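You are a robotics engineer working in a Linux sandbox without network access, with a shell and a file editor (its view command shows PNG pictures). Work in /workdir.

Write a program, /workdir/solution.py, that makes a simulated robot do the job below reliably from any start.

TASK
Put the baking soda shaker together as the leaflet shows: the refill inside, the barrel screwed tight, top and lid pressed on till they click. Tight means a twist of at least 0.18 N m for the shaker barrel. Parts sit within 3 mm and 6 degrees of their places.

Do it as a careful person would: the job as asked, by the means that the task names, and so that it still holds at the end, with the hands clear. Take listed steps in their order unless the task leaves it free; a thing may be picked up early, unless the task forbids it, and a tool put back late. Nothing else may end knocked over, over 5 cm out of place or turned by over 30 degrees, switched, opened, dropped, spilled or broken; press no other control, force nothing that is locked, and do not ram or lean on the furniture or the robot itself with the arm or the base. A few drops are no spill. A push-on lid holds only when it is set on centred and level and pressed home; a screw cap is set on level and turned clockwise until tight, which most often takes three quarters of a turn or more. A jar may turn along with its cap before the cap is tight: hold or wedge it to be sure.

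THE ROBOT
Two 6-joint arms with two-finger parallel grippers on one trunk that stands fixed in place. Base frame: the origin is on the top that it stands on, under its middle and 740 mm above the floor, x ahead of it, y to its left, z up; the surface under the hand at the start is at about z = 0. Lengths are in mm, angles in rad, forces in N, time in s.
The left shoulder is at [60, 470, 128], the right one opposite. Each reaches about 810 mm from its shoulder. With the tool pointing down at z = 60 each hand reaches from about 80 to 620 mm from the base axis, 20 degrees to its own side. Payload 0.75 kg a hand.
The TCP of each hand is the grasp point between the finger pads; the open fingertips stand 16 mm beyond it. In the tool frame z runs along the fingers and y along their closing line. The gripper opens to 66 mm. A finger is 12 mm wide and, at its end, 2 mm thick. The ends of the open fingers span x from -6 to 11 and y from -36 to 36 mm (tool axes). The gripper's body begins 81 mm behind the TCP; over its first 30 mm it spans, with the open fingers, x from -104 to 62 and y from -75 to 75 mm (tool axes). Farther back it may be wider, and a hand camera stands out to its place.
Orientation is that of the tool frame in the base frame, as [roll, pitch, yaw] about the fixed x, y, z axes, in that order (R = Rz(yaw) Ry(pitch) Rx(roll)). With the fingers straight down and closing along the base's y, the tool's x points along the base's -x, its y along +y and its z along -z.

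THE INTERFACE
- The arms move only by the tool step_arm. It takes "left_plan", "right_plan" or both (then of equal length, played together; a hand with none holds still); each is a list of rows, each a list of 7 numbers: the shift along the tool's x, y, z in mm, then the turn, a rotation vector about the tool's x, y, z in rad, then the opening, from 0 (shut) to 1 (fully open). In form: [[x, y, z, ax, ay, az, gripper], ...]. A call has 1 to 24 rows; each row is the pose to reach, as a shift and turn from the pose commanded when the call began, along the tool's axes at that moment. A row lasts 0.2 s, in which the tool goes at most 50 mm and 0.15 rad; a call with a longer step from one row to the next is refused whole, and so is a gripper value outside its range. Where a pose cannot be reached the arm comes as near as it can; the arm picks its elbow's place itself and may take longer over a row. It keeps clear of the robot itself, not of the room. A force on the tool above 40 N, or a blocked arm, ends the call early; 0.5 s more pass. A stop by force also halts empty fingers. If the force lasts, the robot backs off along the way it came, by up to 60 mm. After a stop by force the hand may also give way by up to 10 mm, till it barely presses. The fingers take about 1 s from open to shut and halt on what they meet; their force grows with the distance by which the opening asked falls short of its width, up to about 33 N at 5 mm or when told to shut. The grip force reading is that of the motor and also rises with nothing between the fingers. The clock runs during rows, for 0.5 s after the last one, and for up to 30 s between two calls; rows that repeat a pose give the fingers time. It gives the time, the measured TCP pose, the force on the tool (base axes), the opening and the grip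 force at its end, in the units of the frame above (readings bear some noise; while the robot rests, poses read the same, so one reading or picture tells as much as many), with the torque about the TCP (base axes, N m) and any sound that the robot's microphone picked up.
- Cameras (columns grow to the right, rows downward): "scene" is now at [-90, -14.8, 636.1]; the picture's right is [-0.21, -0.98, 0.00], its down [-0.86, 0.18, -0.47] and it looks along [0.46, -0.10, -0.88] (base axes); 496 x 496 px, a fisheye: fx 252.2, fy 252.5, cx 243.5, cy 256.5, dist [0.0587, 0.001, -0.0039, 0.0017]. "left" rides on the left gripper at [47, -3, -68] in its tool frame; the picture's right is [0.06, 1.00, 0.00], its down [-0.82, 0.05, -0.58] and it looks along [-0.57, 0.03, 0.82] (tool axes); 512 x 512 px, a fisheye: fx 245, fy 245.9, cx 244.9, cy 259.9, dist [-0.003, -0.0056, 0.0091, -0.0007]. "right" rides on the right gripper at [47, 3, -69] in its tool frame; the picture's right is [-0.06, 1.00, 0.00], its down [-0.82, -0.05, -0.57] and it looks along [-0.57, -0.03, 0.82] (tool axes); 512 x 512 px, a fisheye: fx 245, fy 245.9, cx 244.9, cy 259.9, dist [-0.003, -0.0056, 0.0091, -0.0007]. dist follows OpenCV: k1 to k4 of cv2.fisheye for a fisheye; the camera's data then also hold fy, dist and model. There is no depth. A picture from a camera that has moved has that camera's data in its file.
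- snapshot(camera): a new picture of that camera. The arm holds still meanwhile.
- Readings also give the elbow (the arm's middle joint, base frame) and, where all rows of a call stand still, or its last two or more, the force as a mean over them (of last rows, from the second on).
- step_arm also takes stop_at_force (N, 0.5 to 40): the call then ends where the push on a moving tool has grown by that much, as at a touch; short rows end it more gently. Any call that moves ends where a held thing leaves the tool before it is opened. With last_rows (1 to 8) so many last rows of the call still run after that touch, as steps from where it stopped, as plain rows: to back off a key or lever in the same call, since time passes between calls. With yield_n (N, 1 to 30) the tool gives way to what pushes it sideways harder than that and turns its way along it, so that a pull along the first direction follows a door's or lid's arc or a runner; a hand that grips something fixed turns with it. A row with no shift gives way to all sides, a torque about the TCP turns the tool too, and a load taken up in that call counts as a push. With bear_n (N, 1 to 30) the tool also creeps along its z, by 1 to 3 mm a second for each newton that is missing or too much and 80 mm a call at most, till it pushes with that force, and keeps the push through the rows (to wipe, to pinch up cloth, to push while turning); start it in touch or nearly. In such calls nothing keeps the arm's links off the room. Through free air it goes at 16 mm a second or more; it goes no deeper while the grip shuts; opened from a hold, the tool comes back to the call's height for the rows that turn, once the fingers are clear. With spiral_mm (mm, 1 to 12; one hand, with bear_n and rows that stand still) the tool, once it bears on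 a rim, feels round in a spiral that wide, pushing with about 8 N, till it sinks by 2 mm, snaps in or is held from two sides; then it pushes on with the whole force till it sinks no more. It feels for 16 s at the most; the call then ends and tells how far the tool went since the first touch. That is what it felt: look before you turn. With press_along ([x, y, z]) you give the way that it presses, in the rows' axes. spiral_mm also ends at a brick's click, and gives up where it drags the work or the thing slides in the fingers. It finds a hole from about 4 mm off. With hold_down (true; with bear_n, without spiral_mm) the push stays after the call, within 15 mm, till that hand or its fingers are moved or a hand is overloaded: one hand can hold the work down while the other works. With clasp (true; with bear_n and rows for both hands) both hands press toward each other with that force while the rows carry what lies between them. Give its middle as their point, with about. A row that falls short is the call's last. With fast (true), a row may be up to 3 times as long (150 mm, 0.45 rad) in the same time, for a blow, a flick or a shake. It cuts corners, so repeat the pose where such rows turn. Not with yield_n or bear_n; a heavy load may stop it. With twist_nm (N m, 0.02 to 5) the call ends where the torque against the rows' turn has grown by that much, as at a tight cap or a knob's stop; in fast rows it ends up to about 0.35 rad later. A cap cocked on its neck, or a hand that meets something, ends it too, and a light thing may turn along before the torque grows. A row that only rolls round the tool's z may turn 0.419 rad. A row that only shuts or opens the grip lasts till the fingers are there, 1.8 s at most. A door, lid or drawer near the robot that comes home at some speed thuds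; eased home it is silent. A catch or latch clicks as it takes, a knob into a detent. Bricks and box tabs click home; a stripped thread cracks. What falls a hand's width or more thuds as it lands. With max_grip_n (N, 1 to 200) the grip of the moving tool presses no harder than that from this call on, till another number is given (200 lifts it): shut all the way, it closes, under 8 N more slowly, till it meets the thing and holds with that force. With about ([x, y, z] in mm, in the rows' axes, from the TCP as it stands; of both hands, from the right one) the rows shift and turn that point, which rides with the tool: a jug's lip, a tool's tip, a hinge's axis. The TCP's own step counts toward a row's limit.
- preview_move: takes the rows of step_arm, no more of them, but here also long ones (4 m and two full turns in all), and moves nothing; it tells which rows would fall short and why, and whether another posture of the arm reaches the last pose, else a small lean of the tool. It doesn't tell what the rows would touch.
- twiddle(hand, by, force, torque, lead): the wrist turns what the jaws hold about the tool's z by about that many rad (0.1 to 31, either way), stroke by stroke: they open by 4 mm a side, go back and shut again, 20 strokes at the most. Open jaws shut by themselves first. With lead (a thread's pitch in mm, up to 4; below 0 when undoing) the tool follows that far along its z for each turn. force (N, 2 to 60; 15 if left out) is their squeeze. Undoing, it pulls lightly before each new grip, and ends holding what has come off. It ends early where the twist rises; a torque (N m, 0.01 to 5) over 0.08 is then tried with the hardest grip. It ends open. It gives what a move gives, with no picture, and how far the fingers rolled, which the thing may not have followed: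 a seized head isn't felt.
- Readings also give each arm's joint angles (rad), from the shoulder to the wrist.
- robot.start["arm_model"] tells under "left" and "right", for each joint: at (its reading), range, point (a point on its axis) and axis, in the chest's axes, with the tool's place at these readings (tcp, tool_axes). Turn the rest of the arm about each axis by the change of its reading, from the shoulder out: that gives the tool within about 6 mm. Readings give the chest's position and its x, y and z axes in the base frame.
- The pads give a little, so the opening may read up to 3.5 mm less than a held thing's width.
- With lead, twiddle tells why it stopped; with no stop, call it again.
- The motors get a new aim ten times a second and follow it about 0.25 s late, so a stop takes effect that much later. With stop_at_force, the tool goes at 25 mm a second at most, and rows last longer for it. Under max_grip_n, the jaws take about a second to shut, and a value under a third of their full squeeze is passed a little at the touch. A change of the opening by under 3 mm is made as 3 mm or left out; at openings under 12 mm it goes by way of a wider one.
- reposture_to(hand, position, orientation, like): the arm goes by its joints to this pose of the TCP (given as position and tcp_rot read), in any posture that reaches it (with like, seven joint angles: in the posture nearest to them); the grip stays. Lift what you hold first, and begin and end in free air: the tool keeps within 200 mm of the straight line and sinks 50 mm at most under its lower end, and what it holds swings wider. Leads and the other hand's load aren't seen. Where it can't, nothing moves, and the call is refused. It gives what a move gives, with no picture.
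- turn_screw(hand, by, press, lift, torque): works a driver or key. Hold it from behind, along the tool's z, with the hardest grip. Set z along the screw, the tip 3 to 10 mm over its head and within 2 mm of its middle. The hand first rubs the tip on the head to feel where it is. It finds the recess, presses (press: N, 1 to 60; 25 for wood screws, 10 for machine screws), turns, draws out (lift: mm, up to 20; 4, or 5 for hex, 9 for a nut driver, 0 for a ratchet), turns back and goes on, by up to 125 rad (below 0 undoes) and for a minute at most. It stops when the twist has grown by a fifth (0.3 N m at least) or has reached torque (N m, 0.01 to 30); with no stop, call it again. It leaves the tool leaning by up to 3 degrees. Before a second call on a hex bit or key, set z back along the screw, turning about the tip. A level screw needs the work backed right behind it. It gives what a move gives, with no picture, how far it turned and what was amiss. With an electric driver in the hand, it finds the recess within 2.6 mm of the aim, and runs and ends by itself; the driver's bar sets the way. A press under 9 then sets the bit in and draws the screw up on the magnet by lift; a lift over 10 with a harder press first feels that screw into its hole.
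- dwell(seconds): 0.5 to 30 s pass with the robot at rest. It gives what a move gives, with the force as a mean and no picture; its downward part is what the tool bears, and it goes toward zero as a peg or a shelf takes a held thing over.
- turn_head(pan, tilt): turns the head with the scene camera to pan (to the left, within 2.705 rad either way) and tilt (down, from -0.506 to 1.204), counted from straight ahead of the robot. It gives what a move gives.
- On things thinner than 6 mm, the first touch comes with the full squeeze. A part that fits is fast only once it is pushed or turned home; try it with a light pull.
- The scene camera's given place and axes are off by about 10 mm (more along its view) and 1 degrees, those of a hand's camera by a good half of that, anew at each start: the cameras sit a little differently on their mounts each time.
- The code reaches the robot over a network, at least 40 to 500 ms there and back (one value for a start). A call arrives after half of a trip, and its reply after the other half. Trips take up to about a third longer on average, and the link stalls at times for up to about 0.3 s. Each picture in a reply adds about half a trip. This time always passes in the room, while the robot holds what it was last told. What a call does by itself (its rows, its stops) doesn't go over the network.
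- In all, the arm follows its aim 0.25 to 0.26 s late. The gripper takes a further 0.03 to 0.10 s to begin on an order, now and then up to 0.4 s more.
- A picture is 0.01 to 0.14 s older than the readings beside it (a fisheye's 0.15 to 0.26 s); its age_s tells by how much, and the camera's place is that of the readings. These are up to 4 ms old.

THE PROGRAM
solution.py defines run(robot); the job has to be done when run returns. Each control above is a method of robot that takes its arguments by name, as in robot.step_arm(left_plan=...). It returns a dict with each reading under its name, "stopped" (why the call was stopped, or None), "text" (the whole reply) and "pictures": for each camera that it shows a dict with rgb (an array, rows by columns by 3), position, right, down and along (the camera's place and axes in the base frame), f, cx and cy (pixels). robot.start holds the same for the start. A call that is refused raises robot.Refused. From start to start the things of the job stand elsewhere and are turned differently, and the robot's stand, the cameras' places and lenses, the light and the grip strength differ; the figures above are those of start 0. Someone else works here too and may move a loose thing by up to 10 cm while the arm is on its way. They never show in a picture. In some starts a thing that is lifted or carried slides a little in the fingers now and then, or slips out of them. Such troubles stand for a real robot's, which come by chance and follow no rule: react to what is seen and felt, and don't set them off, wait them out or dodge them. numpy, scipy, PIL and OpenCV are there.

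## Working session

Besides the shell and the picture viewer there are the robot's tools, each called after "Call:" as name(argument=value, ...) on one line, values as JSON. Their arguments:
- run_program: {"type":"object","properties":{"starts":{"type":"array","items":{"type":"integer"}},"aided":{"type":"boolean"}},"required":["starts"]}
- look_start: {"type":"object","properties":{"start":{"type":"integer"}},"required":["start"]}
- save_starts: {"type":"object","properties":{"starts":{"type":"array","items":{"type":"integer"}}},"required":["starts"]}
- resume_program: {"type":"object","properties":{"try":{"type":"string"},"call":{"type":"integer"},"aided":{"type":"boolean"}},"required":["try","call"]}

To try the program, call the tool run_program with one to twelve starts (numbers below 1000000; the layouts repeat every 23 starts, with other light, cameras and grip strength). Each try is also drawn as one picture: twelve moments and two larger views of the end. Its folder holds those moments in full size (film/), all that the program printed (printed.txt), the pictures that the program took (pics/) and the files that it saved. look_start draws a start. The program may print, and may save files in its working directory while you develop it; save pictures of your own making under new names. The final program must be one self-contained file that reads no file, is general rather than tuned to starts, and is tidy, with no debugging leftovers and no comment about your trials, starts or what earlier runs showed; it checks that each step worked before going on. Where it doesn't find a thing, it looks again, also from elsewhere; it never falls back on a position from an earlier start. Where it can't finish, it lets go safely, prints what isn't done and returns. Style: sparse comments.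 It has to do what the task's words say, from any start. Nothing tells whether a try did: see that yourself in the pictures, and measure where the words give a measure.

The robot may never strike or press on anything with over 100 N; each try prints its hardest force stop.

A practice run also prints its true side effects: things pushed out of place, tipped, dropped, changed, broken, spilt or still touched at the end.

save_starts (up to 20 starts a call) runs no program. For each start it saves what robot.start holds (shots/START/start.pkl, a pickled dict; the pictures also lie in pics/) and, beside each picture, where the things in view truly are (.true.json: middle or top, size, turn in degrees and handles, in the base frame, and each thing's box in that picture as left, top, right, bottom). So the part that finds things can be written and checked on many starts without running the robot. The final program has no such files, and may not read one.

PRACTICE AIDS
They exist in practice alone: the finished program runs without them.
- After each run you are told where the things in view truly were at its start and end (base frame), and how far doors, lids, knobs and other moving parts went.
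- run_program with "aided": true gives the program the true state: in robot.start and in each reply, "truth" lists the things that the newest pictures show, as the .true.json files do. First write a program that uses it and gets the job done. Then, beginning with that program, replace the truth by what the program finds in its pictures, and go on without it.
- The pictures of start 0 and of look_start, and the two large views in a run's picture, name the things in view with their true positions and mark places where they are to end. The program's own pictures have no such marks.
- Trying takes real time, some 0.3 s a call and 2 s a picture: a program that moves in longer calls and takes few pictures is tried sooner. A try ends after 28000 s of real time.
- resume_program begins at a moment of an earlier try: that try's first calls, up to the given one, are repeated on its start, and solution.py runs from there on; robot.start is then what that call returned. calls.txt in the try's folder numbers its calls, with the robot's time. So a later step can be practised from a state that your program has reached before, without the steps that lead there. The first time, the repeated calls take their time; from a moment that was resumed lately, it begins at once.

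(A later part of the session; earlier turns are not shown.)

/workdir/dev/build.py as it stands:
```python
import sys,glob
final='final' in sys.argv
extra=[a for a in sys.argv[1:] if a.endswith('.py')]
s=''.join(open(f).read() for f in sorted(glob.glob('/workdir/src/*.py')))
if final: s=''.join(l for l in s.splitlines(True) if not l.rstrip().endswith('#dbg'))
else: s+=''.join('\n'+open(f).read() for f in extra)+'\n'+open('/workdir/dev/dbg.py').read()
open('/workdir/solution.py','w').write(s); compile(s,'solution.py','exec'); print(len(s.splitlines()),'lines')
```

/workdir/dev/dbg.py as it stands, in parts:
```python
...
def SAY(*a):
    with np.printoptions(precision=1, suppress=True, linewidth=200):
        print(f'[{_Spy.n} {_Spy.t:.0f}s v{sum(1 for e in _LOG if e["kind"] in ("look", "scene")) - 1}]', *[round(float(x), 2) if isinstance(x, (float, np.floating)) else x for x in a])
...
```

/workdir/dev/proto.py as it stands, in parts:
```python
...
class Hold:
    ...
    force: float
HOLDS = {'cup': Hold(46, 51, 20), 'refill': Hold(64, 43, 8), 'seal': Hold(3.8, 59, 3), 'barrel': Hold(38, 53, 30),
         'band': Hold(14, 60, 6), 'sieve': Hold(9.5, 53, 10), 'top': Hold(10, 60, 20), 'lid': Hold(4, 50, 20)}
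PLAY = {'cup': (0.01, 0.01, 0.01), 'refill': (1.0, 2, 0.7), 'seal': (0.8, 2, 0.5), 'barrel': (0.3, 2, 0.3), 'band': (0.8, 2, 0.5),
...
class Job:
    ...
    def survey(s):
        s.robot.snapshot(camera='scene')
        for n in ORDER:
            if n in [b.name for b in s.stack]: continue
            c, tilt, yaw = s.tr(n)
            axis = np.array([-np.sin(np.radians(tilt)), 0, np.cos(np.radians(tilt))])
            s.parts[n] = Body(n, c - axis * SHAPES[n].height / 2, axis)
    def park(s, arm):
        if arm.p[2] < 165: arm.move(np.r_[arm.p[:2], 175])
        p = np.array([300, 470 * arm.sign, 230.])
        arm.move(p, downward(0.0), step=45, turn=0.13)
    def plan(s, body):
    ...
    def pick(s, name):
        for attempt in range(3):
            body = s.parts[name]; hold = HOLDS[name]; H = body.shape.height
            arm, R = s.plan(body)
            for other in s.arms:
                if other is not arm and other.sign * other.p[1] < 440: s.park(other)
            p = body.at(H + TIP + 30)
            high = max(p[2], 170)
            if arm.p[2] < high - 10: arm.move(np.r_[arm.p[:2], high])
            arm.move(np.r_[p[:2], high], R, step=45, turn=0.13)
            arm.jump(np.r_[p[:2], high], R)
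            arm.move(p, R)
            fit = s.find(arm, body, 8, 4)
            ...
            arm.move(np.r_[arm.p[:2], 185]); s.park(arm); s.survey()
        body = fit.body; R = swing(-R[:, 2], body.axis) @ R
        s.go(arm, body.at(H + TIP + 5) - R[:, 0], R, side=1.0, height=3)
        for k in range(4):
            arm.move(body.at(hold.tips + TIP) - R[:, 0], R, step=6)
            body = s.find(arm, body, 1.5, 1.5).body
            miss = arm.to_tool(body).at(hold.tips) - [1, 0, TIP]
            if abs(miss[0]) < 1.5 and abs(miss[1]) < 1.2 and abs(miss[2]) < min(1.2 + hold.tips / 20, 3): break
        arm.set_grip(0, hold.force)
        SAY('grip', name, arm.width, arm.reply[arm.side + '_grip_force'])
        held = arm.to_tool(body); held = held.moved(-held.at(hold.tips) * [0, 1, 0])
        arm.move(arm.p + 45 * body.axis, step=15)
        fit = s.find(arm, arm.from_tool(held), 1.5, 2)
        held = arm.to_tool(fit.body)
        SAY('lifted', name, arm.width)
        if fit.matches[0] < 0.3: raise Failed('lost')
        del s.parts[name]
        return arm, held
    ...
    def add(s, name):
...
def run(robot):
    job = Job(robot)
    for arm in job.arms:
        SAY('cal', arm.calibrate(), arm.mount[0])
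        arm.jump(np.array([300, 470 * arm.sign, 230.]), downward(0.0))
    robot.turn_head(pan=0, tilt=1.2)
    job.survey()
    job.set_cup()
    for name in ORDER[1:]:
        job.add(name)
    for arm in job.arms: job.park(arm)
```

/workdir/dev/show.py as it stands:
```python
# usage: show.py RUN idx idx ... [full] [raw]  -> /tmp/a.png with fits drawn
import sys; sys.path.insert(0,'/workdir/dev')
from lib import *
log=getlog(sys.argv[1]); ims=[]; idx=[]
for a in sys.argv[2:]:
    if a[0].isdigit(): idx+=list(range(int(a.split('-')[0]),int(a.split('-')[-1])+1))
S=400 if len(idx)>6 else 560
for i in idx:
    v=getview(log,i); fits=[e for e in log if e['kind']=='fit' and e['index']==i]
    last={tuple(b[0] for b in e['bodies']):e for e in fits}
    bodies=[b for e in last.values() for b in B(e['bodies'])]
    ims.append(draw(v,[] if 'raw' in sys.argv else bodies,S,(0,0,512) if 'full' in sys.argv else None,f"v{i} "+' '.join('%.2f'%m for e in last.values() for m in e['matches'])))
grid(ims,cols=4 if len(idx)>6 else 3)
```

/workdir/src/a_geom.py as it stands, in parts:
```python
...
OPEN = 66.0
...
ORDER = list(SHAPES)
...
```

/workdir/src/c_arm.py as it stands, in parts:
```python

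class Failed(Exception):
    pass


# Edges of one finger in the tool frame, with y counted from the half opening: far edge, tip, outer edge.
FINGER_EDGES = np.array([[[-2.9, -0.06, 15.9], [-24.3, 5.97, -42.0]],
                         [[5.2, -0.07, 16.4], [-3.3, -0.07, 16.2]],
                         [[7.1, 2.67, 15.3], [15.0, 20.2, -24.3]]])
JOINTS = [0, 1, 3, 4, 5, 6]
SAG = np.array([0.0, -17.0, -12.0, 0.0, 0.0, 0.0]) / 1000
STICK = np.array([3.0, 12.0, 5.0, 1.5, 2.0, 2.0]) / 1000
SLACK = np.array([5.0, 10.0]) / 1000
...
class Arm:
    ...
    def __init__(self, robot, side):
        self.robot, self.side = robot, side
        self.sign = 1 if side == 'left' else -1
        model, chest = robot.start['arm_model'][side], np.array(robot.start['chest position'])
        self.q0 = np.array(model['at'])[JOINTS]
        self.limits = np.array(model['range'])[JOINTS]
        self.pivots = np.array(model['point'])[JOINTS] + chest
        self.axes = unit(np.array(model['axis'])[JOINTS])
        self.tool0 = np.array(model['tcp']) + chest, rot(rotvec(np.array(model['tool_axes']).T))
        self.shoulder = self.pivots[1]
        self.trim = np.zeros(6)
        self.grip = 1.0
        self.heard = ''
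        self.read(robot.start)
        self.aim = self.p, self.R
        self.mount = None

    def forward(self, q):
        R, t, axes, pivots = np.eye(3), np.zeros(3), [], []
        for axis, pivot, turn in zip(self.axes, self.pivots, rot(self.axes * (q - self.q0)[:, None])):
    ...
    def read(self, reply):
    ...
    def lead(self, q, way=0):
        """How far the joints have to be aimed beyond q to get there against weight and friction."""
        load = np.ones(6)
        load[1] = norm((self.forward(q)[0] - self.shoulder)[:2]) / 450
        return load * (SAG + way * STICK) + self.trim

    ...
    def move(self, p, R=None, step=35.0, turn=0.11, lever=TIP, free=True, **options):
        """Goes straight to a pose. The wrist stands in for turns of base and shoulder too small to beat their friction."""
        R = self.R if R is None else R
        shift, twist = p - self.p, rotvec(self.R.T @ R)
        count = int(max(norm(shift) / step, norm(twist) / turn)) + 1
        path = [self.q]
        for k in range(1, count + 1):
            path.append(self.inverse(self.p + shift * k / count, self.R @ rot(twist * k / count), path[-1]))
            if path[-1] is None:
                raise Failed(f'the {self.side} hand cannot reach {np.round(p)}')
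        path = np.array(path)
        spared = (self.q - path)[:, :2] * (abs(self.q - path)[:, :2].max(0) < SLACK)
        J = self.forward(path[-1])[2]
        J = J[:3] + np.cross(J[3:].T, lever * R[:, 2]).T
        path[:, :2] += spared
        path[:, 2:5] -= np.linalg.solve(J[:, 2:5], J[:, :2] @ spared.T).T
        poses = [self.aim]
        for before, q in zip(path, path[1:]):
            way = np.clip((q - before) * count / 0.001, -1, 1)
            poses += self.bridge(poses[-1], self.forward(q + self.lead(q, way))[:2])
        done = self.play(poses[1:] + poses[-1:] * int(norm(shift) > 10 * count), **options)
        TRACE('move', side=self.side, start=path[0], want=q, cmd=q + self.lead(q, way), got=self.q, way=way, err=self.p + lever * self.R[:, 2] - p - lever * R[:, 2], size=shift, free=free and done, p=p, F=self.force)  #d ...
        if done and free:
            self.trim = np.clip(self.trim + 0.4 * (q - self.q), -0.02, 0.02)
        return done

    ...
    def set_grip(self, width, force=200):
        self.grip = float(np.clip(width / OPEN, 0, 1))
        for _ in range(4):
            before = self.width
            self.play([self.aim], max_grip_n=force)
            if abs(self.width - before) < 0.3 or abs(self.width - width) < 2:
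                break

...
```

```bash
cd /workdir && cut -c1-230 runs/011_start19/printed.txt; cat /tmp/mv.py; python3 /tmp/mv.py 11 0 60; python3 dev/show.py 11 24-27 full
```

```text
[1 0s v-1] cal True [ 47.7  -4.  -78.7]
[3 2s v-1] cal True [ 52.3  10.1 -76.4]
[6 7s v-1] site (np.float64(82.46211251235322), array([200., -20.,   9.]), np.float64(82.46211251235322))
[6 7s v-1] plan cup left room 43.26 roll -0.0
[10 12s v0]   find cup match 0.75 moved [10.8  8.4 -1.5] ang 3.16 tool [  3.   14.3 109.1] axis [-0.8 -3. ] true [254. 125.  38.] 0 15.0
[12 14s v1]   find cup match 0.71 moved [-1.5 -1.   0. ] ang 0.49 tool [ 0.2 -2.4 84.5] axis [-0.6  0.3] true [254. 125.  38.] 0 15.0
[13 16s v1]   go err [-0.2  0.6 -0.5] rot [ 0.   0.1 -0.2] F [-4.6  7.7  0.1]
[15 17s v2]   find cup match 0.65 moved [-0.1 -1.3  0.5] ang 0.18 tool [ 2.  -1.  62.6] axis [-0.4 -0. ] true [254. 125.  38.] 0 15.0
[17 20s v2] grip cup 50.5 19.4
[19 22s v3]   find cup match 0.56 moved [-0.3  0.4 -0. ] ang 0.81 tool [ 2.8  0.  62. ] axis [-1.3  0. ] true [253. 124.  79.] 0 15.0
[19 22s v3] lifted cup 50.5
[23 29s v3] down [197.2 -22.7  76. ] [ 2.2 -7.7  0.5]
[24 30s v3] down [197.8 -23.8  70.4] [-3.8 14.  -1.8]
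[25 31s v3] down [199.  -25.1  70. ] [ 2.4 -9.2  5.6]
[28 33s v4]   find cup match 0.65 moved [ 1.2  1.1 -0.6] ang 1.61 tool [ 4.3  2.2 94. ] axis [-1.1 -1.7] true [189. -29.  38.] 0 1.0
[28 33s v4] plan refill left room 76.8 roll -0.0
[33 40s v5]   find refill match 0.69 moved [ 9.2 11.3 -4. ] ang 4.76 tool [  5.4  18.4 135.9] axis [-3.3 -3.8] true [256. 251.  50.] 0 135.0
[35 42s v6]   find refill match 0.66 moved [-0.8 -1.6  1.5] ang 0.22 tool [  1.4  -1.  105.6] axis [-0.5  0.2] true [256. 251.  50.] 0 135.0
[37 44s v6]   go err [-0.2 -0.1 -0.4] rot [-0.   0.9 -0. ] F [ 2.7 -2.3  3.4]
[39 46s v7]   find refill match 0.61 moved [-0.6 -1.7  1.3] ang 0.51 tool [-0.5 -2.  78.5] axis [-0.1  0.6] true [256. 251.  50.] 0 135.0
[41 48s v8]   find refill match 0.61 moved [-0.2 -0.4 -0.7] ang 0.05 tool [-0.4 -1.3 78.1] axis [0.1 0.5] true [256. 251.  50.] 0 135.0
[43 52s v8] grip refill 42.5 8.7
[45 53s v9]   find refill match 0.66 moved [ 0.1 -0.1  0.5] ang 0.07 tool [ 0.1 -0.3 78.5] axis [-0.1  0.3] true [256. 249.  93.] 0 135.0
[45 53s v9] lifted refill 42.5
[48 60s v9]   go err [ 0.3  0.7 -1.7] rot [ 0.3  0.5 -0.5] F [ 2.5 -8.6  2.1]
[49 60s v10]   find refill match 0.6 moved [ 0.4  0.2 -0.3] ang 0.71 tool [-0.7 -0.7 78.8] axis [0.4 0.8] true [229.  -8. 131.] 3 -149.0
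[49 60s v10]   stack [0.75] moved [-5.4  8.4  2.9] ang 1.89 cup [202.2  -9.3   5. ] [-2.2 -3.3] seats [0.] side [0.]
[51 63s v11]   find refill match 0.65 moved [-0.2 -0.1  0.2] ang 0.22 tool [-0.3 -0.6 78.6] axis [0.2 0.7] true [188. -25. 114.] 1 -149.0
[51 63s v11]   stack [0.38] moved [-0.8 -2.9  0.5] ang 0.81 cup [205.1 -11.2   4.4] [-3.  -3.5] seats [0.] side [0.]
[51 63s v11]   goal 9.0 level 8.4 off [-0.1  2.2  0. ] F [-4.  15.5 -5.1] true [-1.  4. 64.]
[53 64s v12]   find refill match 0.67 moved [ 0.2 -0.  -0. ] ang 0.21 tool [-0.6 -0.8 78.6] axis [0.4 0.8] true [189. -26. 111.] 1 -149.0
[53 64s v12]   stack [0.61] moved [ 0.9 -2.  -2. ] ang 1.42 cup [203.8 -14.    6.2] [-1.7 -3. ] seats [0.] side [0.]
[53 64s v12]   goal 3 level 4.28 off [-1.5  1.4  0. ] F [ 2.  -6.8  1.8] true [ 0.  3. 61.]
[55 66s v13]   find refill match 0.67 moved [-0.2  0.   0.1] ang 0.23 tool [-0.3 -0.6 78.5] axis [0.3 0.7] true [192. -28. 110.] 0 -149.0
[55 66s v13]   stack [0.7] moved [ 0.8  0.5 -0.8] ang 0.1 cup [202.9 -14.    7. ] [-1.7 -2.9] seats [0.] side [0.]
[55 66s v13]   goal 3 level 1.33 off [-2.4 -0.2 -0. ] F [-4.7 15.4 -4.9] true [ 3.  1. 60.]
[57 68s v14]   find refill match 0.66 moved [ 0.2  0.  -0.1] ang 0.27 tool [-0.7 -0.7 78.6] axis [0.5 0.8] true [189. -29. 110.] 0 -149.0
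[57 68s v14]   stack [0.57] moved [-0.2 -0.2  0.2] ang 0.2 cup [203.3 -14.2   6.8] [-1.8 -2.9] seats [0.] side [0.]
[57 68s v14]   goal 3 level 1.69 off [ 0.5 -0.6 -0. ] F [  3.4 -11.    1.9] true [ 0.  0. 60.]
[59 69s v15]   find refill match 0.65 moved [ 0.1 -0.1 -0.1] ang 0.16 tool [-0.7 -0.9 78.7] axis [0.5 1. ] true [189. -28. 110.] 0 -149.0
[59 69s v15]   stack [0.63] moved [ 0.  -0.3 -0.7] ang 0.32 cup [203.2 -14.6   7.5] [-1.6 -2.7] seats [0.] side [0.]
[59 69s v15]   goal 3 level 0.85 off [0.2 0.1 0. ] F [ 0.2  3.6 -3.7] true [ 0.  1. 60.]
[61 71s v16]   find refill match 0.67 moved [-0.1  0.   0.1] ang 0.15 tool [-0.6 -0.7 78.6] axis [0.4 0.8] true [189. -29. 107.] 1 -149.0
[61 71s v16]   stack [0.67] moved [0.4 0.1 0.3] ang 0.4 cup [203.  -14.4   7.2] [-1.8 -3. ] seats [0.] side [0.]
[61 71s v16]   goal -4.15 level -1.17 off [ 0.1 -0.1 -0. ] F [ 2.3 -6.6  2.7] true [ 0.  0. 57.]
[63 73s v17]   find refill match 0.63 moved [ 0.2  0.1 -0.1] ang 0.27 tool [-1.  -0.8 78.6] axis [0.7 0.9] true [189. -28. 102.] 1 -149.0
[63 73s v17]   stack [0.68] moved [0.2 0.1 0.2] ang 0.49 cup [202.9 -14.9   7. ] [-1.8 -2.5] seats [0.] side [0.]
[63 73s v17]   goal -6.17 level -6.28 off [-0.4  0.3  0. ] F [  2.6 -10.8   1.5] true [ 0.  1. 52.]
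[65 76s v18]   find refill match 0.64 moved [-0.5 -0.2  0.1] ang 0.91 tool [ 0.2 -0.6 78.5] axis [-0.2  0.7] true [189. -27.  82.] 1 -149.0
[65 76s v18]   goal -26.28 level -26.28 F [  5.5 -19.3   0.7] w 42.5 true [ 0.  2. 32.]
[67 78s v19]   find refill match 0.65 moved [-0.3 -0.2  0.2] ang 0.37 tool [ 0.8 -0.8 78.3] axis [-0.5  0.8] true [190. -28.  68.] 1 -149.0
[67 78s v19]   goal -46.28 level -40.84 F [ 0.6 -5.   2.2] w 42.5 true [ 1.  1. 18.]
[69 80s v20]   find refill match 0.67 moved [-0.   0.1  0. ] ang 0.18 tool [ 0.7 -0.6 78.3] axis [-0.5  0.6] true [190. -27.  59.] 1 -148.0
[69 80s v20]   goal -52.0 level -49.27 F [ 0.  -2.7  2.9] w 42.5 true [1. 1. 9.]
[71 81s v21]   find refill match 0.65 moved [-0.2  0.   0.1] ang 0.29 tool [ 1.  -0.3 78.2] axis [-0.7  0.4] true [190. -26.  55.] 0 -148.0
[71 81s v21]   goal -52.27 level -52.8 F [  3.7 -13.1   0.9] w 42.5 true [0. 1. 5.]
[73 83s v22]   find refill match 0.64 moved [-0.3  0.3  0.4] ang 0.86 tool [ 1.3  0.7 77.8] axis [-0.9 -0.4] true [190. -26.  55.] 0 -148.0
[73 83s v22]   goal -55.8 level -52.88 F [  3.2 -13.7   5.5] w 42.5 true [0. 1. 5.]
[76 86s v23]   stack [0.6, 0.65] moved [-2.7  1.1  0.8] ang 0.56 cup [204.5 -13.8   8.5] [-2.4 -2.7] seats [0.  2.9] side [0.  0.8]
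[76 86s v23] PLACED refill true [0. 1. 5.] 0 (array([190., -27.,  38.]), 0, 2.0)
[76 86s v23] plan seal left room 22.2 roll -2.0
[81 96s v24]   find seal match 0.81 moved [-0.3  5.  -1.4] ang 3.4 tool [ 2.7 -4.2 56.4] axis [-2.   2.9] true [306. 396.  13.] 0 -92.0
[83 98s v25]   find seal match 0.69 moved [ 0.9 -1.4  0.3] ang 0.77 tool [ 0.4  2.1 32.4] axis [ 0.5 -0.3] true [306. 396.  13.] 0 -92.0
[84 100s v25]   go err [-0.1 -0.1  0.7] rot [ 0.1 -0.6 -0.3] F [ 1.  -0.2  3.9]
[86 101s v26]   find seal match 0.67 moved [ 0.1 -1.2 -0.1] ang 0.38 tool [-0.2  1.2 19.9] axis [ 0.4 -0. ] true [306. 396.  13.] 0 -92.0
[89 107s v26] grip seal 27.6 4.8
[91 108s v27]   find seal match 0.22 moved [-3.7  2.4  0.5] ang 2.38 tool [ 0.  -4.5 18. ] axis [-1.1  1.7] true [305. 394.  57.] 1 -91.0
[91 108s v27] lifted seal 27.6
Traceback (most recent call last):
  File "solution.py", line 830, in run
    try: _run(_Spy(robot))
         ~~~~^^^^^^^^^^^^^
  File "solution.py", line 795, in run
    job.add(name)
    ~~~~~~~^^^^^^
  File "solution.py", line 720, in add
    arm, held = s.pick(name)
                ~~~~~~^^^^^^
  File "solution.py", line 674, in pick
    if fit.matches[0] < 0.3: raise Failed('lost')
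                             ^^^^^^^^^^^^^^^^^^^^
<run_path>.Failed: lost

real 101 cpu 9
import sys; sys.path.insert(0,'/workdir/dev')
from lib import *
log=getlog(sys.argv[1])
for e in log:
    if e['kind']=='move' and int(sys.argv[2])<=e['call']<=int(sys.argv[3]):
        f=lambda x:' '.join('%6.1f'%(1000*a) for a in x)
        print('%3d %s'%(e['call'],e['side'][0]),'want',f(np.clip(e['want']-e['start'],-.0999,.9999)),'| err',f(e['got']-e['want']),'| cmd-got',f(e['cmd']-e['got']),'|',e['err'])
  7 l want  999.9  512.8  -99.9    3.6  -99.9   -0.6 | err    0.6    3.2    6.6   -0.6   -7.7   -2.5 | cmd-got    2.4   -7.6  -23.6   -0.9    9.7    0.5 | [-0.1 -0.1 -3.2]
  9 l want    0.0   39.9  129.1   -0.3  -99.9    2.0 | err   -1.6   -3.9   -7.7    0.2    9.5    0.7 | cmd-got    1.3   -1.8   -2.0   -0.3   -8.4    2.3 | [ 0.7 -0.1  3.7]
 11 l want    0.0   35.4   48.2  -55.1  -69.0   22.6 | err    0.0   -7.0    0.6   -1.3    1.8    4.3 | cmd-got    0.3    2.9   -7.1   -0.1   -4.5   -1.6 | [0.1 0.3 2.6]
 13 l want    0.0   18.6   -6.7    8.6   -1.3   -6.2 | err    0.1   -1.4    0.3   -3.3   -1.0   -3.6 | cmd-got    0.2    0.1  -17.1    5.5   -2.5    0.6 | [0.6 0.1 0.5]
 14 l want    0.0   24.2   28.9   -2.3  -50.9    4.5 | err   -1.1    1.0   -6.0    1.1    0.9   -1.7 | cmd-got    1.4   -1.7   -0.9   -0.6   -3.9    4.1 | [ 1.1 -1.5  1.2]
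 18 l want    5.5  -53.9  -84.5    2.9  138.4   -2.1 | err   -0.6    5.6    6.5   -2.2   -7.8    4.4 | cmd-got    4.4  -28.0  -21.0    5.2    8.4   -5.3 | [ 0.3  0.8 -4. ]
 20 l want    0.0  -48.1  -99.9    2.2  188.1   -9.7 | err    0.4   -4.8    8.8   -0.0   -4.0    0.6 | cmd-got    0.6  -19.8  -25.9    3.9    7.7   -3.2 | [-0.9  1.3 -0.7]
 21 l want  240.1  431.4  -99.9   29.7  220.3   -3.4 | err    5.8    0.9   -3.2   -0.3    5.8   -3.2 | cmd-got   -1.9   -3.6  -17.4    4.3   -0.5    0.3 | [-2.9 -0.2  0.5]
 22 l want   -5.8   21.9  258.8    0.0  -99.9    8.6 | err    5.8   -1.4    9.6   -1.3   -4.4    9.3 | cmd-got  -10.3   -1.7  -18.9    3.2    3.4   -6.9 | [-3.   0.8 -2.1]
 23 l want   -5.8    0.0   17.0    1.1  -29.5   -8.9 | err    3.7   -1.1    1.5    1.6    2.9    8.7 | cmd-got  -10.5  -15.1  -14.7    2.9   -2.2  -14.1 | [-2.4  0.4  0.1]
 24 l want    0.0   12.6   -4.8  -10.8   -2.4   -8.5 | err    0.6    1.5   -0.6    7.8   -0.3    1.8 | cmd-got   -4.4   -4.0  -22.5   -6.2    1.1   -7.1 | [-1.8 -0.6 -0.6]
 25 l want    0.0    0.0   17.3   -9.3  -22.3   -1.5 | err    1.2   -0.5  -14.9    2.0   11.5   -0.4 | cmd-got   -5.0  -15.7    1.7   -0.4  -10.7   -4.9 | [-0.5 -2.   4.6]
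 27 l want    0.0  -28.3  -69.8    5.1   98.0   -0.9 | err   -0.0    6.2  -10.0   -1.5    4.9    1.5 | cmd-got   -3.8  -36.1  -13.2    6.1   -0.1   -6.7 | [ 0.7 -1.1 -0.2]
 29 l want    0.0  -10.2  -99.9    0.2  221.9   -5.5 | err   -0.0   10.4   -5.2    4.0   -4.2    2.4 | cmd-got   -3.8  -12.9  -18.0   -1.1    8.9   -7.7 | [-0.3 -2.3 -3.8]
 30 l want  -99.9  -99.9  999.9   20.7  -99.9  -11.6 | err   -4.8    7.9  -11.7   -1.6   -0.2   -1.5 | cmd-got   -2.0  -27.8    0.6    4.6    2.6   -4.7 | [ 3.7 -1.4  1.1]
 32 l want    0.0   23.1   79.0    6.8  -99.9   -1.6 | err    1.4   -1.7  -13.0    1.7   14.7    0.5 | cmd-got   -3.3   -5.7    6.6    1.9  -12.2   -6.2 | [ 0.  -1.2  4.2]
 34 l want    7.4   76.4   29.0  -71.0  -47.1   29.1 | err    1.7   -1.6   -2.6    0.7   -2.1   -1.2 | cmd-got   -1.2   -5.2    1.4   -0.7   -1.3   -0.7 | [ 0.4 -1.5  1.1]
 36 l want    0.0    0.0    9.4    2.8  -15.5    2.1 | err   -0.4    1.2   -7.0    0.2    5.0   -1.0 | cmd-got   -2.7  -15.2    6.9    2.4   -7.5   -0.4 | [ 0.9 -0.9  1.6]
 37 l want    0.0    0.0    5.8    0.4   -3.2    1.0 | err    0.6   -0.9   -0.3   -0.5   -1.2   -0.1 | cmd-got   -3.6  -13.6    3.0    2.1   -3.3   -1.0 | [ 0.2 -0.4  0.4]
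 38 l want    0.0   41.1   40.8   -9.0  -66.4    1.4 | err   -2.4   -6.4    7.1    3.6   -6.0    1.6 | cmd-got   -0.8    0.2   -4.3   -3.8    2.0   -2.6 | [-0.6  0.7 -0. ]
 40 l want    0.0    0.0   -5.6    6.4    1.5    2.0 | err    1.4    6.2    2.7   -3.7   -0.5    3.1 | cmd-got   -3.6  -17.8  -12.7    5.1    2.9   -4.8 | [-0.5  1.1 -2.5]
 44 l want    7.0  -56.0  -99.9    4.0  157.4   -2.9 | err   -6.9   -0.0    6.4    1.5   -4.8   -9.1 | cmd-got    7.1  -22.0  -17.5    1.3    7.4    2.2 | [ 0.6  1.9 -1.8]
 46 l want    0.0  -49.8  -99.9    2.1  201.0  -10.9 | err   -0.7   -5.7   10.3    0.2   -4.5    3.5 | cmd-got    0.6  -16.3  -24.0    2.1    9.0   -6.8 | [-1.2  1.6 -1.3]
 47 l want  386.2  714.5  -99.9   -3.7  232.8  999.9 | err    4.1   -1.4   10.5    0.3   -4.9   -1.7 | cmd-got   -0.9   -4.8  -28.2   -1.1   11.2    1.0 | [-2.3  0.1 -2.4]
 48 l want    0.0    0.0   72.5   -9.6  -68.9    6.5 | err   -0.2   -4.3    1.7    2.2    1.3   -5.2 | cmd-got   -1.2  -14.7  -13.7   -3.1    3.0    5.2 | [-0.6  0.6  1.6]
 50 l want   78.3   52.3  -36.4   22.1   21.5   80.7 | err   -1.6    1.8    1.3   -2.0   -3.0   -1.9 | cmd-got    3.2   -5.7  -23.9    3.2   10.8    4.0 | [ 1.4 -0.  -1.3]
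 52 l want    7.1    0.0   18.7  -15.6  -24.9    6.8 | err   -1.7    1.0  -12.8    1.7   10.8    0.4 | cmd-got    4.0  -19.2   -0.3   -2.7   -5.8    2.5 | [ 0.5 -0.3  3.3]
 54 l want  -11.8   17.7  -26.9   25.5   16.1  -10.6 | err   -3.4   -0.8    4.3   -0.3   -2.1   -4.0 | cmd-got    0.3   -4.3  -22.4    1.6    6.8    2.7 | [ 1.6  1.  -0.9]
 56 l want    5.8    0.0   -5.2   -1.9    3.7    5.6 | err    1.1    2.2    1.0   -0.3   -3.9    1.1 | cmd-got    3.3  -20.6  -20.8   -1.2    9.4    3.2 | [-0.2 -0.8 -1.5]
 58 l want    0.0    0.0   -4.4   -1.1    6.6   -1.6 | err    0.4    1.3    2.6   -0.1   -2.7    2.1 | cmd-got    0.5  -20.6  -22.8   -1.3    9.8   -2.2 | [-0.2 -0.  -1.4]
 60 l want   -5.9    0.0   16.4    9.2  -15.9   -4.8 | err    2.2   -1.1   -6.6   -2.7    5.4   -0.5 | cmd-got   -4.5  -18.7   -4.6    4.3   -1.3   -0.5 | [-0.3 -0.5  2.6]
```

View /tmp/a.png

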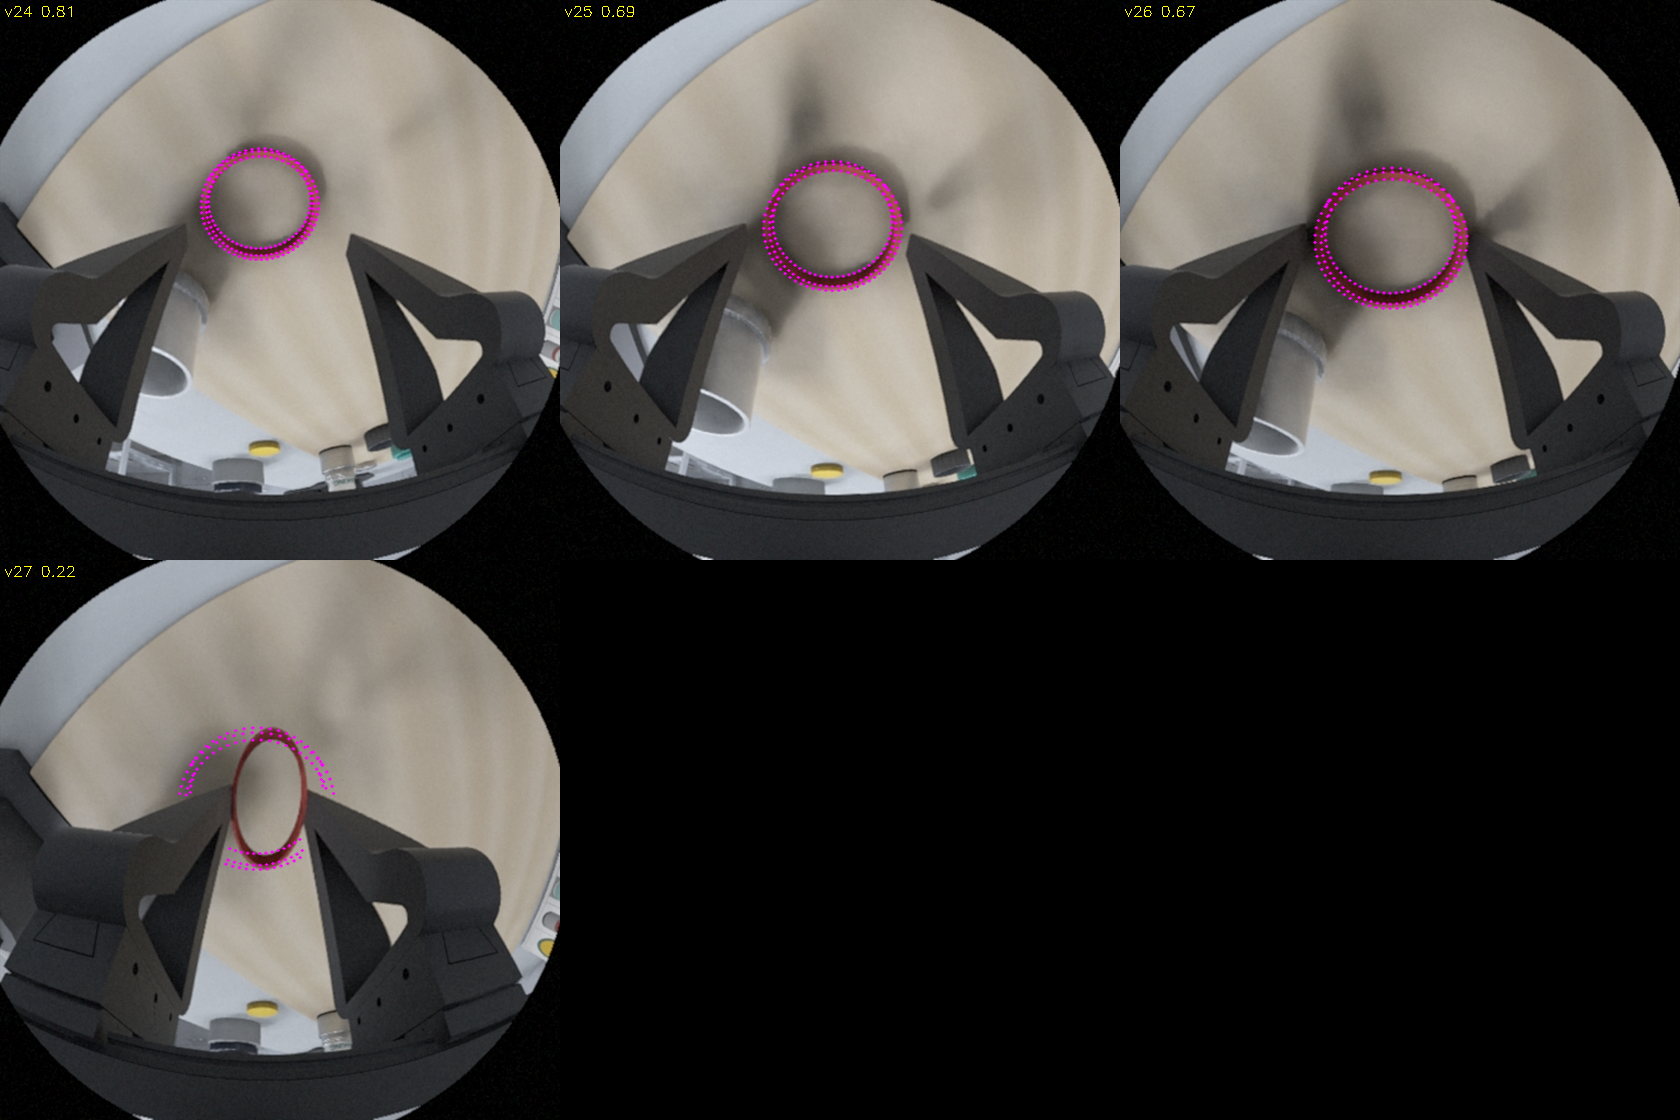

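```bash
cd /workdir && python3 - <<'E'
import re
s=open('src/c_arm.py').read()
s=s.replace("SAG = np.array([0.0, -17.0, -12.0, 0.0, 0.0, 0.0]) / 1000","SAG = np.array([0.0, -14.0, -12.0, 0.0, 1.0, 0.0]) / 1000")
s=s.replace("STICK = np.array([3.0, 12.0, 5.0, 1.5, 2.0, 2.0]) / 1000","STICK = np.array([3.0, 10.0, 8.0, 2.5, 5.0, 2.5]) / 1000")
s=s.replace("        self.trim = np.zeros(6)\n","        self.trim, self.stick = np.zeros(6), STICK\n")
s=s.replace("return load * (SAG + way * STICK) + self.trim","return load * (SAG + way * self.stick) + self.trim")
s=s.replace("""            self.trim = np.clip(self.trim + 0.4 * (q - self.q), -0.02, 0.02)
""","""            self.trim = np.clip(self.trim + 0.35 * (q - self.q), -0.02, 0.02)
            self.stick = np.clip(self.stick + 0.08 * way * (q - self.q), 0.3 * STICK, 2 * STICK)
""")
open('src/c_arm.py','w').write(s)
s=open('dev/proto.py').read()
s=s.replace("'seal': Hold(3.8, 59, 3)","'seal': Hold(3.8, 59, 0)").replace("'band': Hold(14, 60, 6)","'band': Hold(14, 60, 0)")
s=s.replace("        arm.set_grip(0, hold.force)\n","        arm.set_grip(0, hold.force) if hold.force else arm.set_grip(hold.width - 2)\n")
open('dev/proto.py','w').write(s)
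E
python3 dev/build.py dev/proto.py
```

```text
834 lines
```

Call:
run_program(starts=[19], aided=true)

```text
start 19: the program ran to its end; ended at 95 s after 85 calls; force stops 0; side effects: none; picture: runs/012_start19/film.png
truly, at the start (base frame, mm): shaker cup middle [254.0, 125.0, 38.0], turned 15.0 degrees; baking soda refill middle [256.0, 251.0, 50.0], turned 135.0 degrees; shaker seal middle [306.0, 396.0, 13.0], turned -92.0 degrees; grip band middle [280.0, 0.0, 23.0], turned -22.0 degrees; lump sieve middle [197.0, -228.0, 17.0], turned 31.0 degrees; shaker barrel middle [218.0, 374.0, 38.0], turned -32.0 degrees; sprinkler top middle [298.0, -173.0, 25.0], turned 11.0 degrees; shaker lid middle [109.0, 76.0, 6.0], turned -167.0 degrees; shaker board middle [357.0, 84.0, 5.0], turned -92.0 degrees; shaker leaflet middle [677.0, 80.0, 133.0], turned -90.0 degrees
truly, at the end (base frame, mm): shaker cup middle [188.0, -28.0, 38.0], turned 1.0 degrees; baking soda refill middle [257.0, 248.0, 50.0], turned 133.0 degrees; grip band middle [280.0, 0.0, 23.0], turned -22.0 degrees; lump sieve middle [197.0, -228.0, 17.0], turned 31.0 degrees; shaker barrel middle [218.0, 374.0, 38.0], turned -32.0 degrees; sprinkler top middle [298.0, -173.0, 25.0], turned 11.0 degrees; shaker lid middle [109.0, 76.0, 6.0], turned -167.0 degrees; shaker board middle [357.0, 84.0, 5.0], turned -92.0 degrees
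s v21]   find refill match 0.24 moved [ 0.3 -1.5 -1.1] ang 1.26 tool [ 36.  -17.7  80.2] axis [-17.3   8. ] true [257. 248.  50.] 0 133.0
[72 81s v21]   stack [0.75] moved [-0.   0.4  0. ] ang 0.41 cup [200.6 -11.2  11.7] [-2.4 -5. ] seats [0.] side [0.]
[72 81s v21]   goal 3 level -4.05 off [-0.7 -2.3 -0.1] F [  2.8 -19.4   1.9] true [ 69. 276.   0.]
[74 83s v22]   find refill match 0.29 moved [-4.4 -2.2 -0.4] ang 3.83 tool [ 43.3 -17.1  77.8] axis [-20.9   7.6] true [257. 248.  50.] 0 133.0
[74 83s v22]   goal -24.05 level -21.01 F [  2.7 -16.8   2.2] w 0.0 true [ 69. 276.   0.]
[76 86s v23]   find refill match 0.27 moved [ 2.  -3.6 -1.1] ang 4.03 tool [ 43.1 -24.2  77.6] axis [-20.3  11.6] true [257. 248.  50.] 0 133.0
[76 86s v23]   goal -41.01 level -41.31 F [ 2.2 -9.3 -0.8] w 0.0 true [ 69. 276.   0.]
[78 88s v24]   find refill match 0.29 moved [ 0.4 -2.8  0.5] ang 2.69 tool [ 44.6 -28.   75.4] axis [-21.7  13.6] true [257. 248.  50.] 0 133.0
[78 88s v24]   goal -52.0 level -51.43 F [-2.5 19.1 -2.8] w 0.0 true [ 69. 276.   0.]
[80 89s v25]   find refill match 0.3 moved [ 1.1 -2.5 -0.7] ang 1.55 tool [ 44.7 -31.9  74.9] axis [-21.5  15.1] true [257. 248.  50.] 0 133.0
[80 89s v25]   goal -54.43 level -53.65 F [-2.3  9.1  0.4] w 0.0 true [ 69. 276.   0.]
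[82 91s v26]   find refill match 0.2 moved [ 0.1 -0.1  0.4] ang 0.35 tool [ 44.3 -32.1  74.5] axis [-21.3  15.4] true [257. 248.  50.] 0 133.0
[82 91s v26]   goal -56.65 level -54.88 F [-3.  18.  -2.1] w 0.0 true [ 69. 276.   0.]
[84 92s v27]   find refill match 0.23 moved [-1.   0.2  1. ] ang 2.18 tool [ 46.  -30.5  73.1] axis [-23.2  14.6] true [257. 248.  50.] 0 133.0
[84 92s v27]   goal -57.88 level -53.75 F [-2.5 18.2 -2.7] w 0.0 true [ 69. 276.   0.]
Traceback (most recent call last):
  File "solution.py", line 831, in run
    try: _run(_Spy(robot))
         ~~~~^^^^^^^^^^^^^
  File "solution.py", line 796, in run
    job.add(name)
    ~~~~~~~^^^^^^
  File "solution.py", line 783, in add
    s.release(arm, max(b.top[2] for b in stack + [placed]) + 15 + TIP - arm.p[2])
    ~~~~~~~~~^^^^^^^^^^^^^^^^^^^^^^^^^^^^^^^^^^^^^^^^^^^^^^^^^^^^^^^^^^^^^^^^^^^^
  File "solution.py", line 684, in release
    arm.move(arm.p - rise * arm.R[:, 2], step=15, free=False)
    ~~~~~~~~^^^^^^^^^^^^^^^^^^^^^^^^^^^^^^^^^^^^^^^^^^^^^^^^^
  File "solution.py", line 472, in move
    raise Failed(f'the {self.side} hand cannot reach {np.round(p)}')
<run_path>.Failed: the left hand cannot reach [198. -18. 125.]

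real 77 cpu 9
```

```bash
cd /workdir && cut -c1-230 runs/012_start19/printed.txt | sed -n 17,34p; python3 dev/show.py 12 8-13 full
```

```text
[32 37s v5] plan refill left room 76.8 roll -0.0
[37 44s v6]   find refill match 0.63 moved [ 9.3 10.8 -3.8] ang 4.94 tool [  5.7  16.4 130.7] axis [-3.8 -3.3] true [256. 251.  50.] 0 135.0
[39 45s v7]   find refill match 0.63 moved [-1.1 -1.1  1.2] ang 0.23 tool [  0.8  -0.6 104.9] axis [ 0.1 -0.3] true [256. 251.  50.] 0 135.0
[40 47s v7]   go err [-0.6  0.6  0.1] rot [0.  0.3 0.3] F [ 1.9 -1.8  3. ]
[42 49s v8]   find refill match 0.61 moved [-0.4 -1.5  1.1] ang 0.64 tool [-0.1 -2.5 79.1] axis [0.4 0.8] true [256. 251.  50.] 0 135.0
[44 50s v9]   find refill match 0.6 moved [-0.1 -0.2 -0.5] ang 0.28 tool [ 0.6 -0.7 80. ] axis [0.1 0.2] true [256. 251.  50.] 0 135.0
[46 55s v9] grip refill 42.5 9.2
[47 57s v9]   < step_arm ['stopped in row 4 (left hand): the held thing left the tool; the commanded pose is now the measured one']
[48 57s v10]   find refill match 0.33 moved [ 2.7 -0.2 -0.8] ang 2.38 tool [ 1.1  2.5 81.8] axis [-2.2 -0.9] true [257. 248.  50.] 0 133.0
[48 57s v10] lifted refill 26.0
[51 64s v10]   go err [-0.7 -0.2 -3.8] rot [-0.1  0.1 -0. ] F [ 2.2 -7.3  3.5]
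[52 64s v11]   find refill match 0.24 moved [-3.9 -5.2 -0.6] ang 5.68 tool [11.  -1.1 81.6] axis [-7.7  0.5] true [257. 248.  50.] 0 133.0
[52 64s v11]   stack [0.77] moved [-5.3  7.7  2.4] ang 2.03 cup [201.9  -8.6   5.2] [-1.9 -3.4] seats [0.] side [0.]
[54 66s v12]   find refill match 0.24 moved [ 0.7 -1.  -0.3] ang 2.14 tool [10.4 -3.8 81.9] axis [-7.   2.5] true [257. 248.  50.] 0 133.0
[54 66s v12]   stack [0.44] moved [-0.7 -2.9  0.9] ang 0.83 cup [204.7 -11.2   4.3] [-2.6 -2.9] seats [0.] side [0.]
[54 66s v12]   goal 9.0 level 10.87 off [-1.5  0.5  0.2] F [-3.7 15.6 -4.8] true [ 69. 276.   0.]
[56 68s v13]   find refill match 0.21 moved [ 0.  -0.2  0.1] ang 0.37 tool [10.4 -4.2 81.8] axis [-6.8  2.9] true [257. 248.  50.] 0 133.0
[56 68s v13]   stack [0.48] moved [ 0.7 -0.   0.1] ang 0.29 cup [204.4 -11.7   4.1] [-2.8 -2.8] seats [0.] side [0.]
```

View /tmp/a.png

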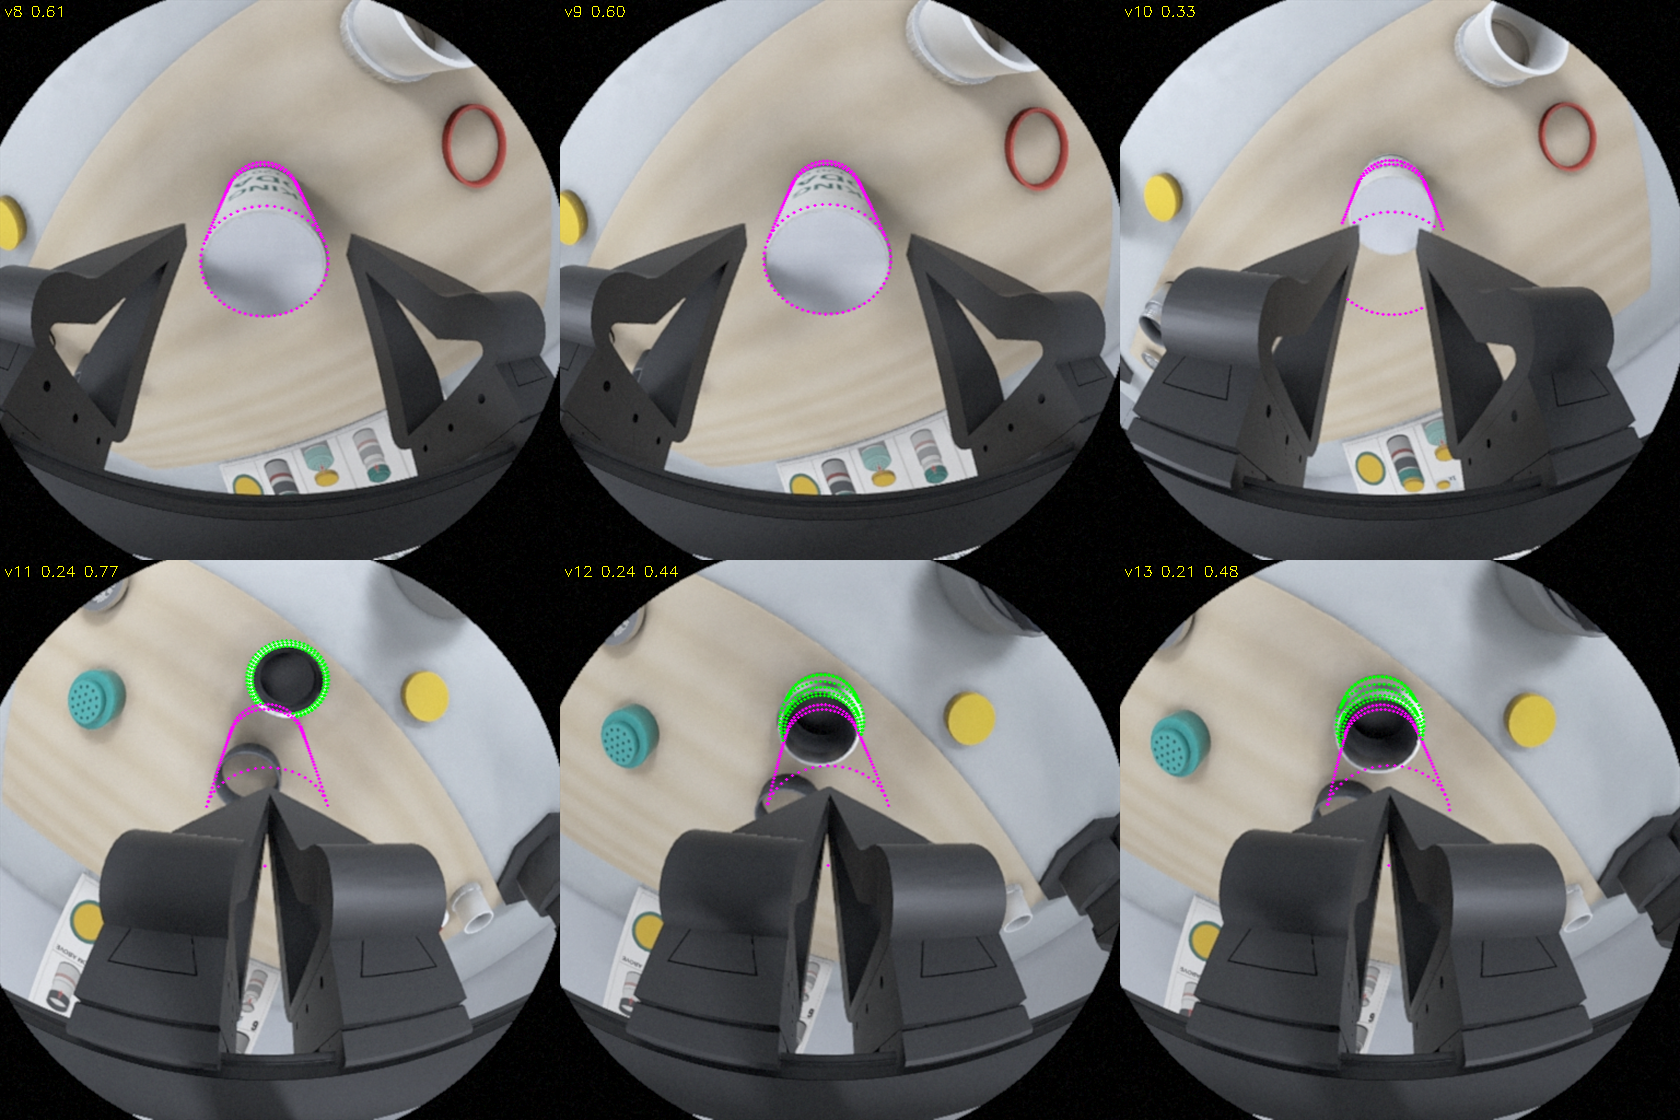

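```bash
cd /workdir && python3 - <<'E'
s=open('src/c_arm.py').read()
s=s.replace("""class Failed(Exception):
    pass
""","""class Failed(Exception):
    pass


class Dropped(Failed):
    pass
""")
s=s.replace("""                self.aim = self.p, self.R
                return False
""","""                self.aim = self.p, self.R
                if 'left the tool' in reply['text']:
                    raise Dropped('the part slipped out of the fingers')
                return False
""")
open('src/c_arm.py','w').write(s)
s=open('dev/proto.py').read()
s=s.replace("""    for name in ORDER[1:]:
        job.add(name)
""","""    for name in ORDER[1:]:
        for attempt in range(3):
            try:
                job.add(name); break
            except Dropped as e:
                SAY('DROPPED', e)
                arm = job.arm; arm.set_grip(OPEN); job.park(arm); job.survey()
""")
s=s.replace("            arm, R = s.plan(body)\n","            arm, R = s.plan(body); s.arm = arm\n")
s=s.replace("if fit.matches[0] < 0.3: raise Failed('lost')","if fit.matches[0] < 0.35: raise Dropped('lost')")
open('dev/proto.py','w').write(s)
E
python3 dev/build.py dev/proto.py
```

```text
845 lines
```

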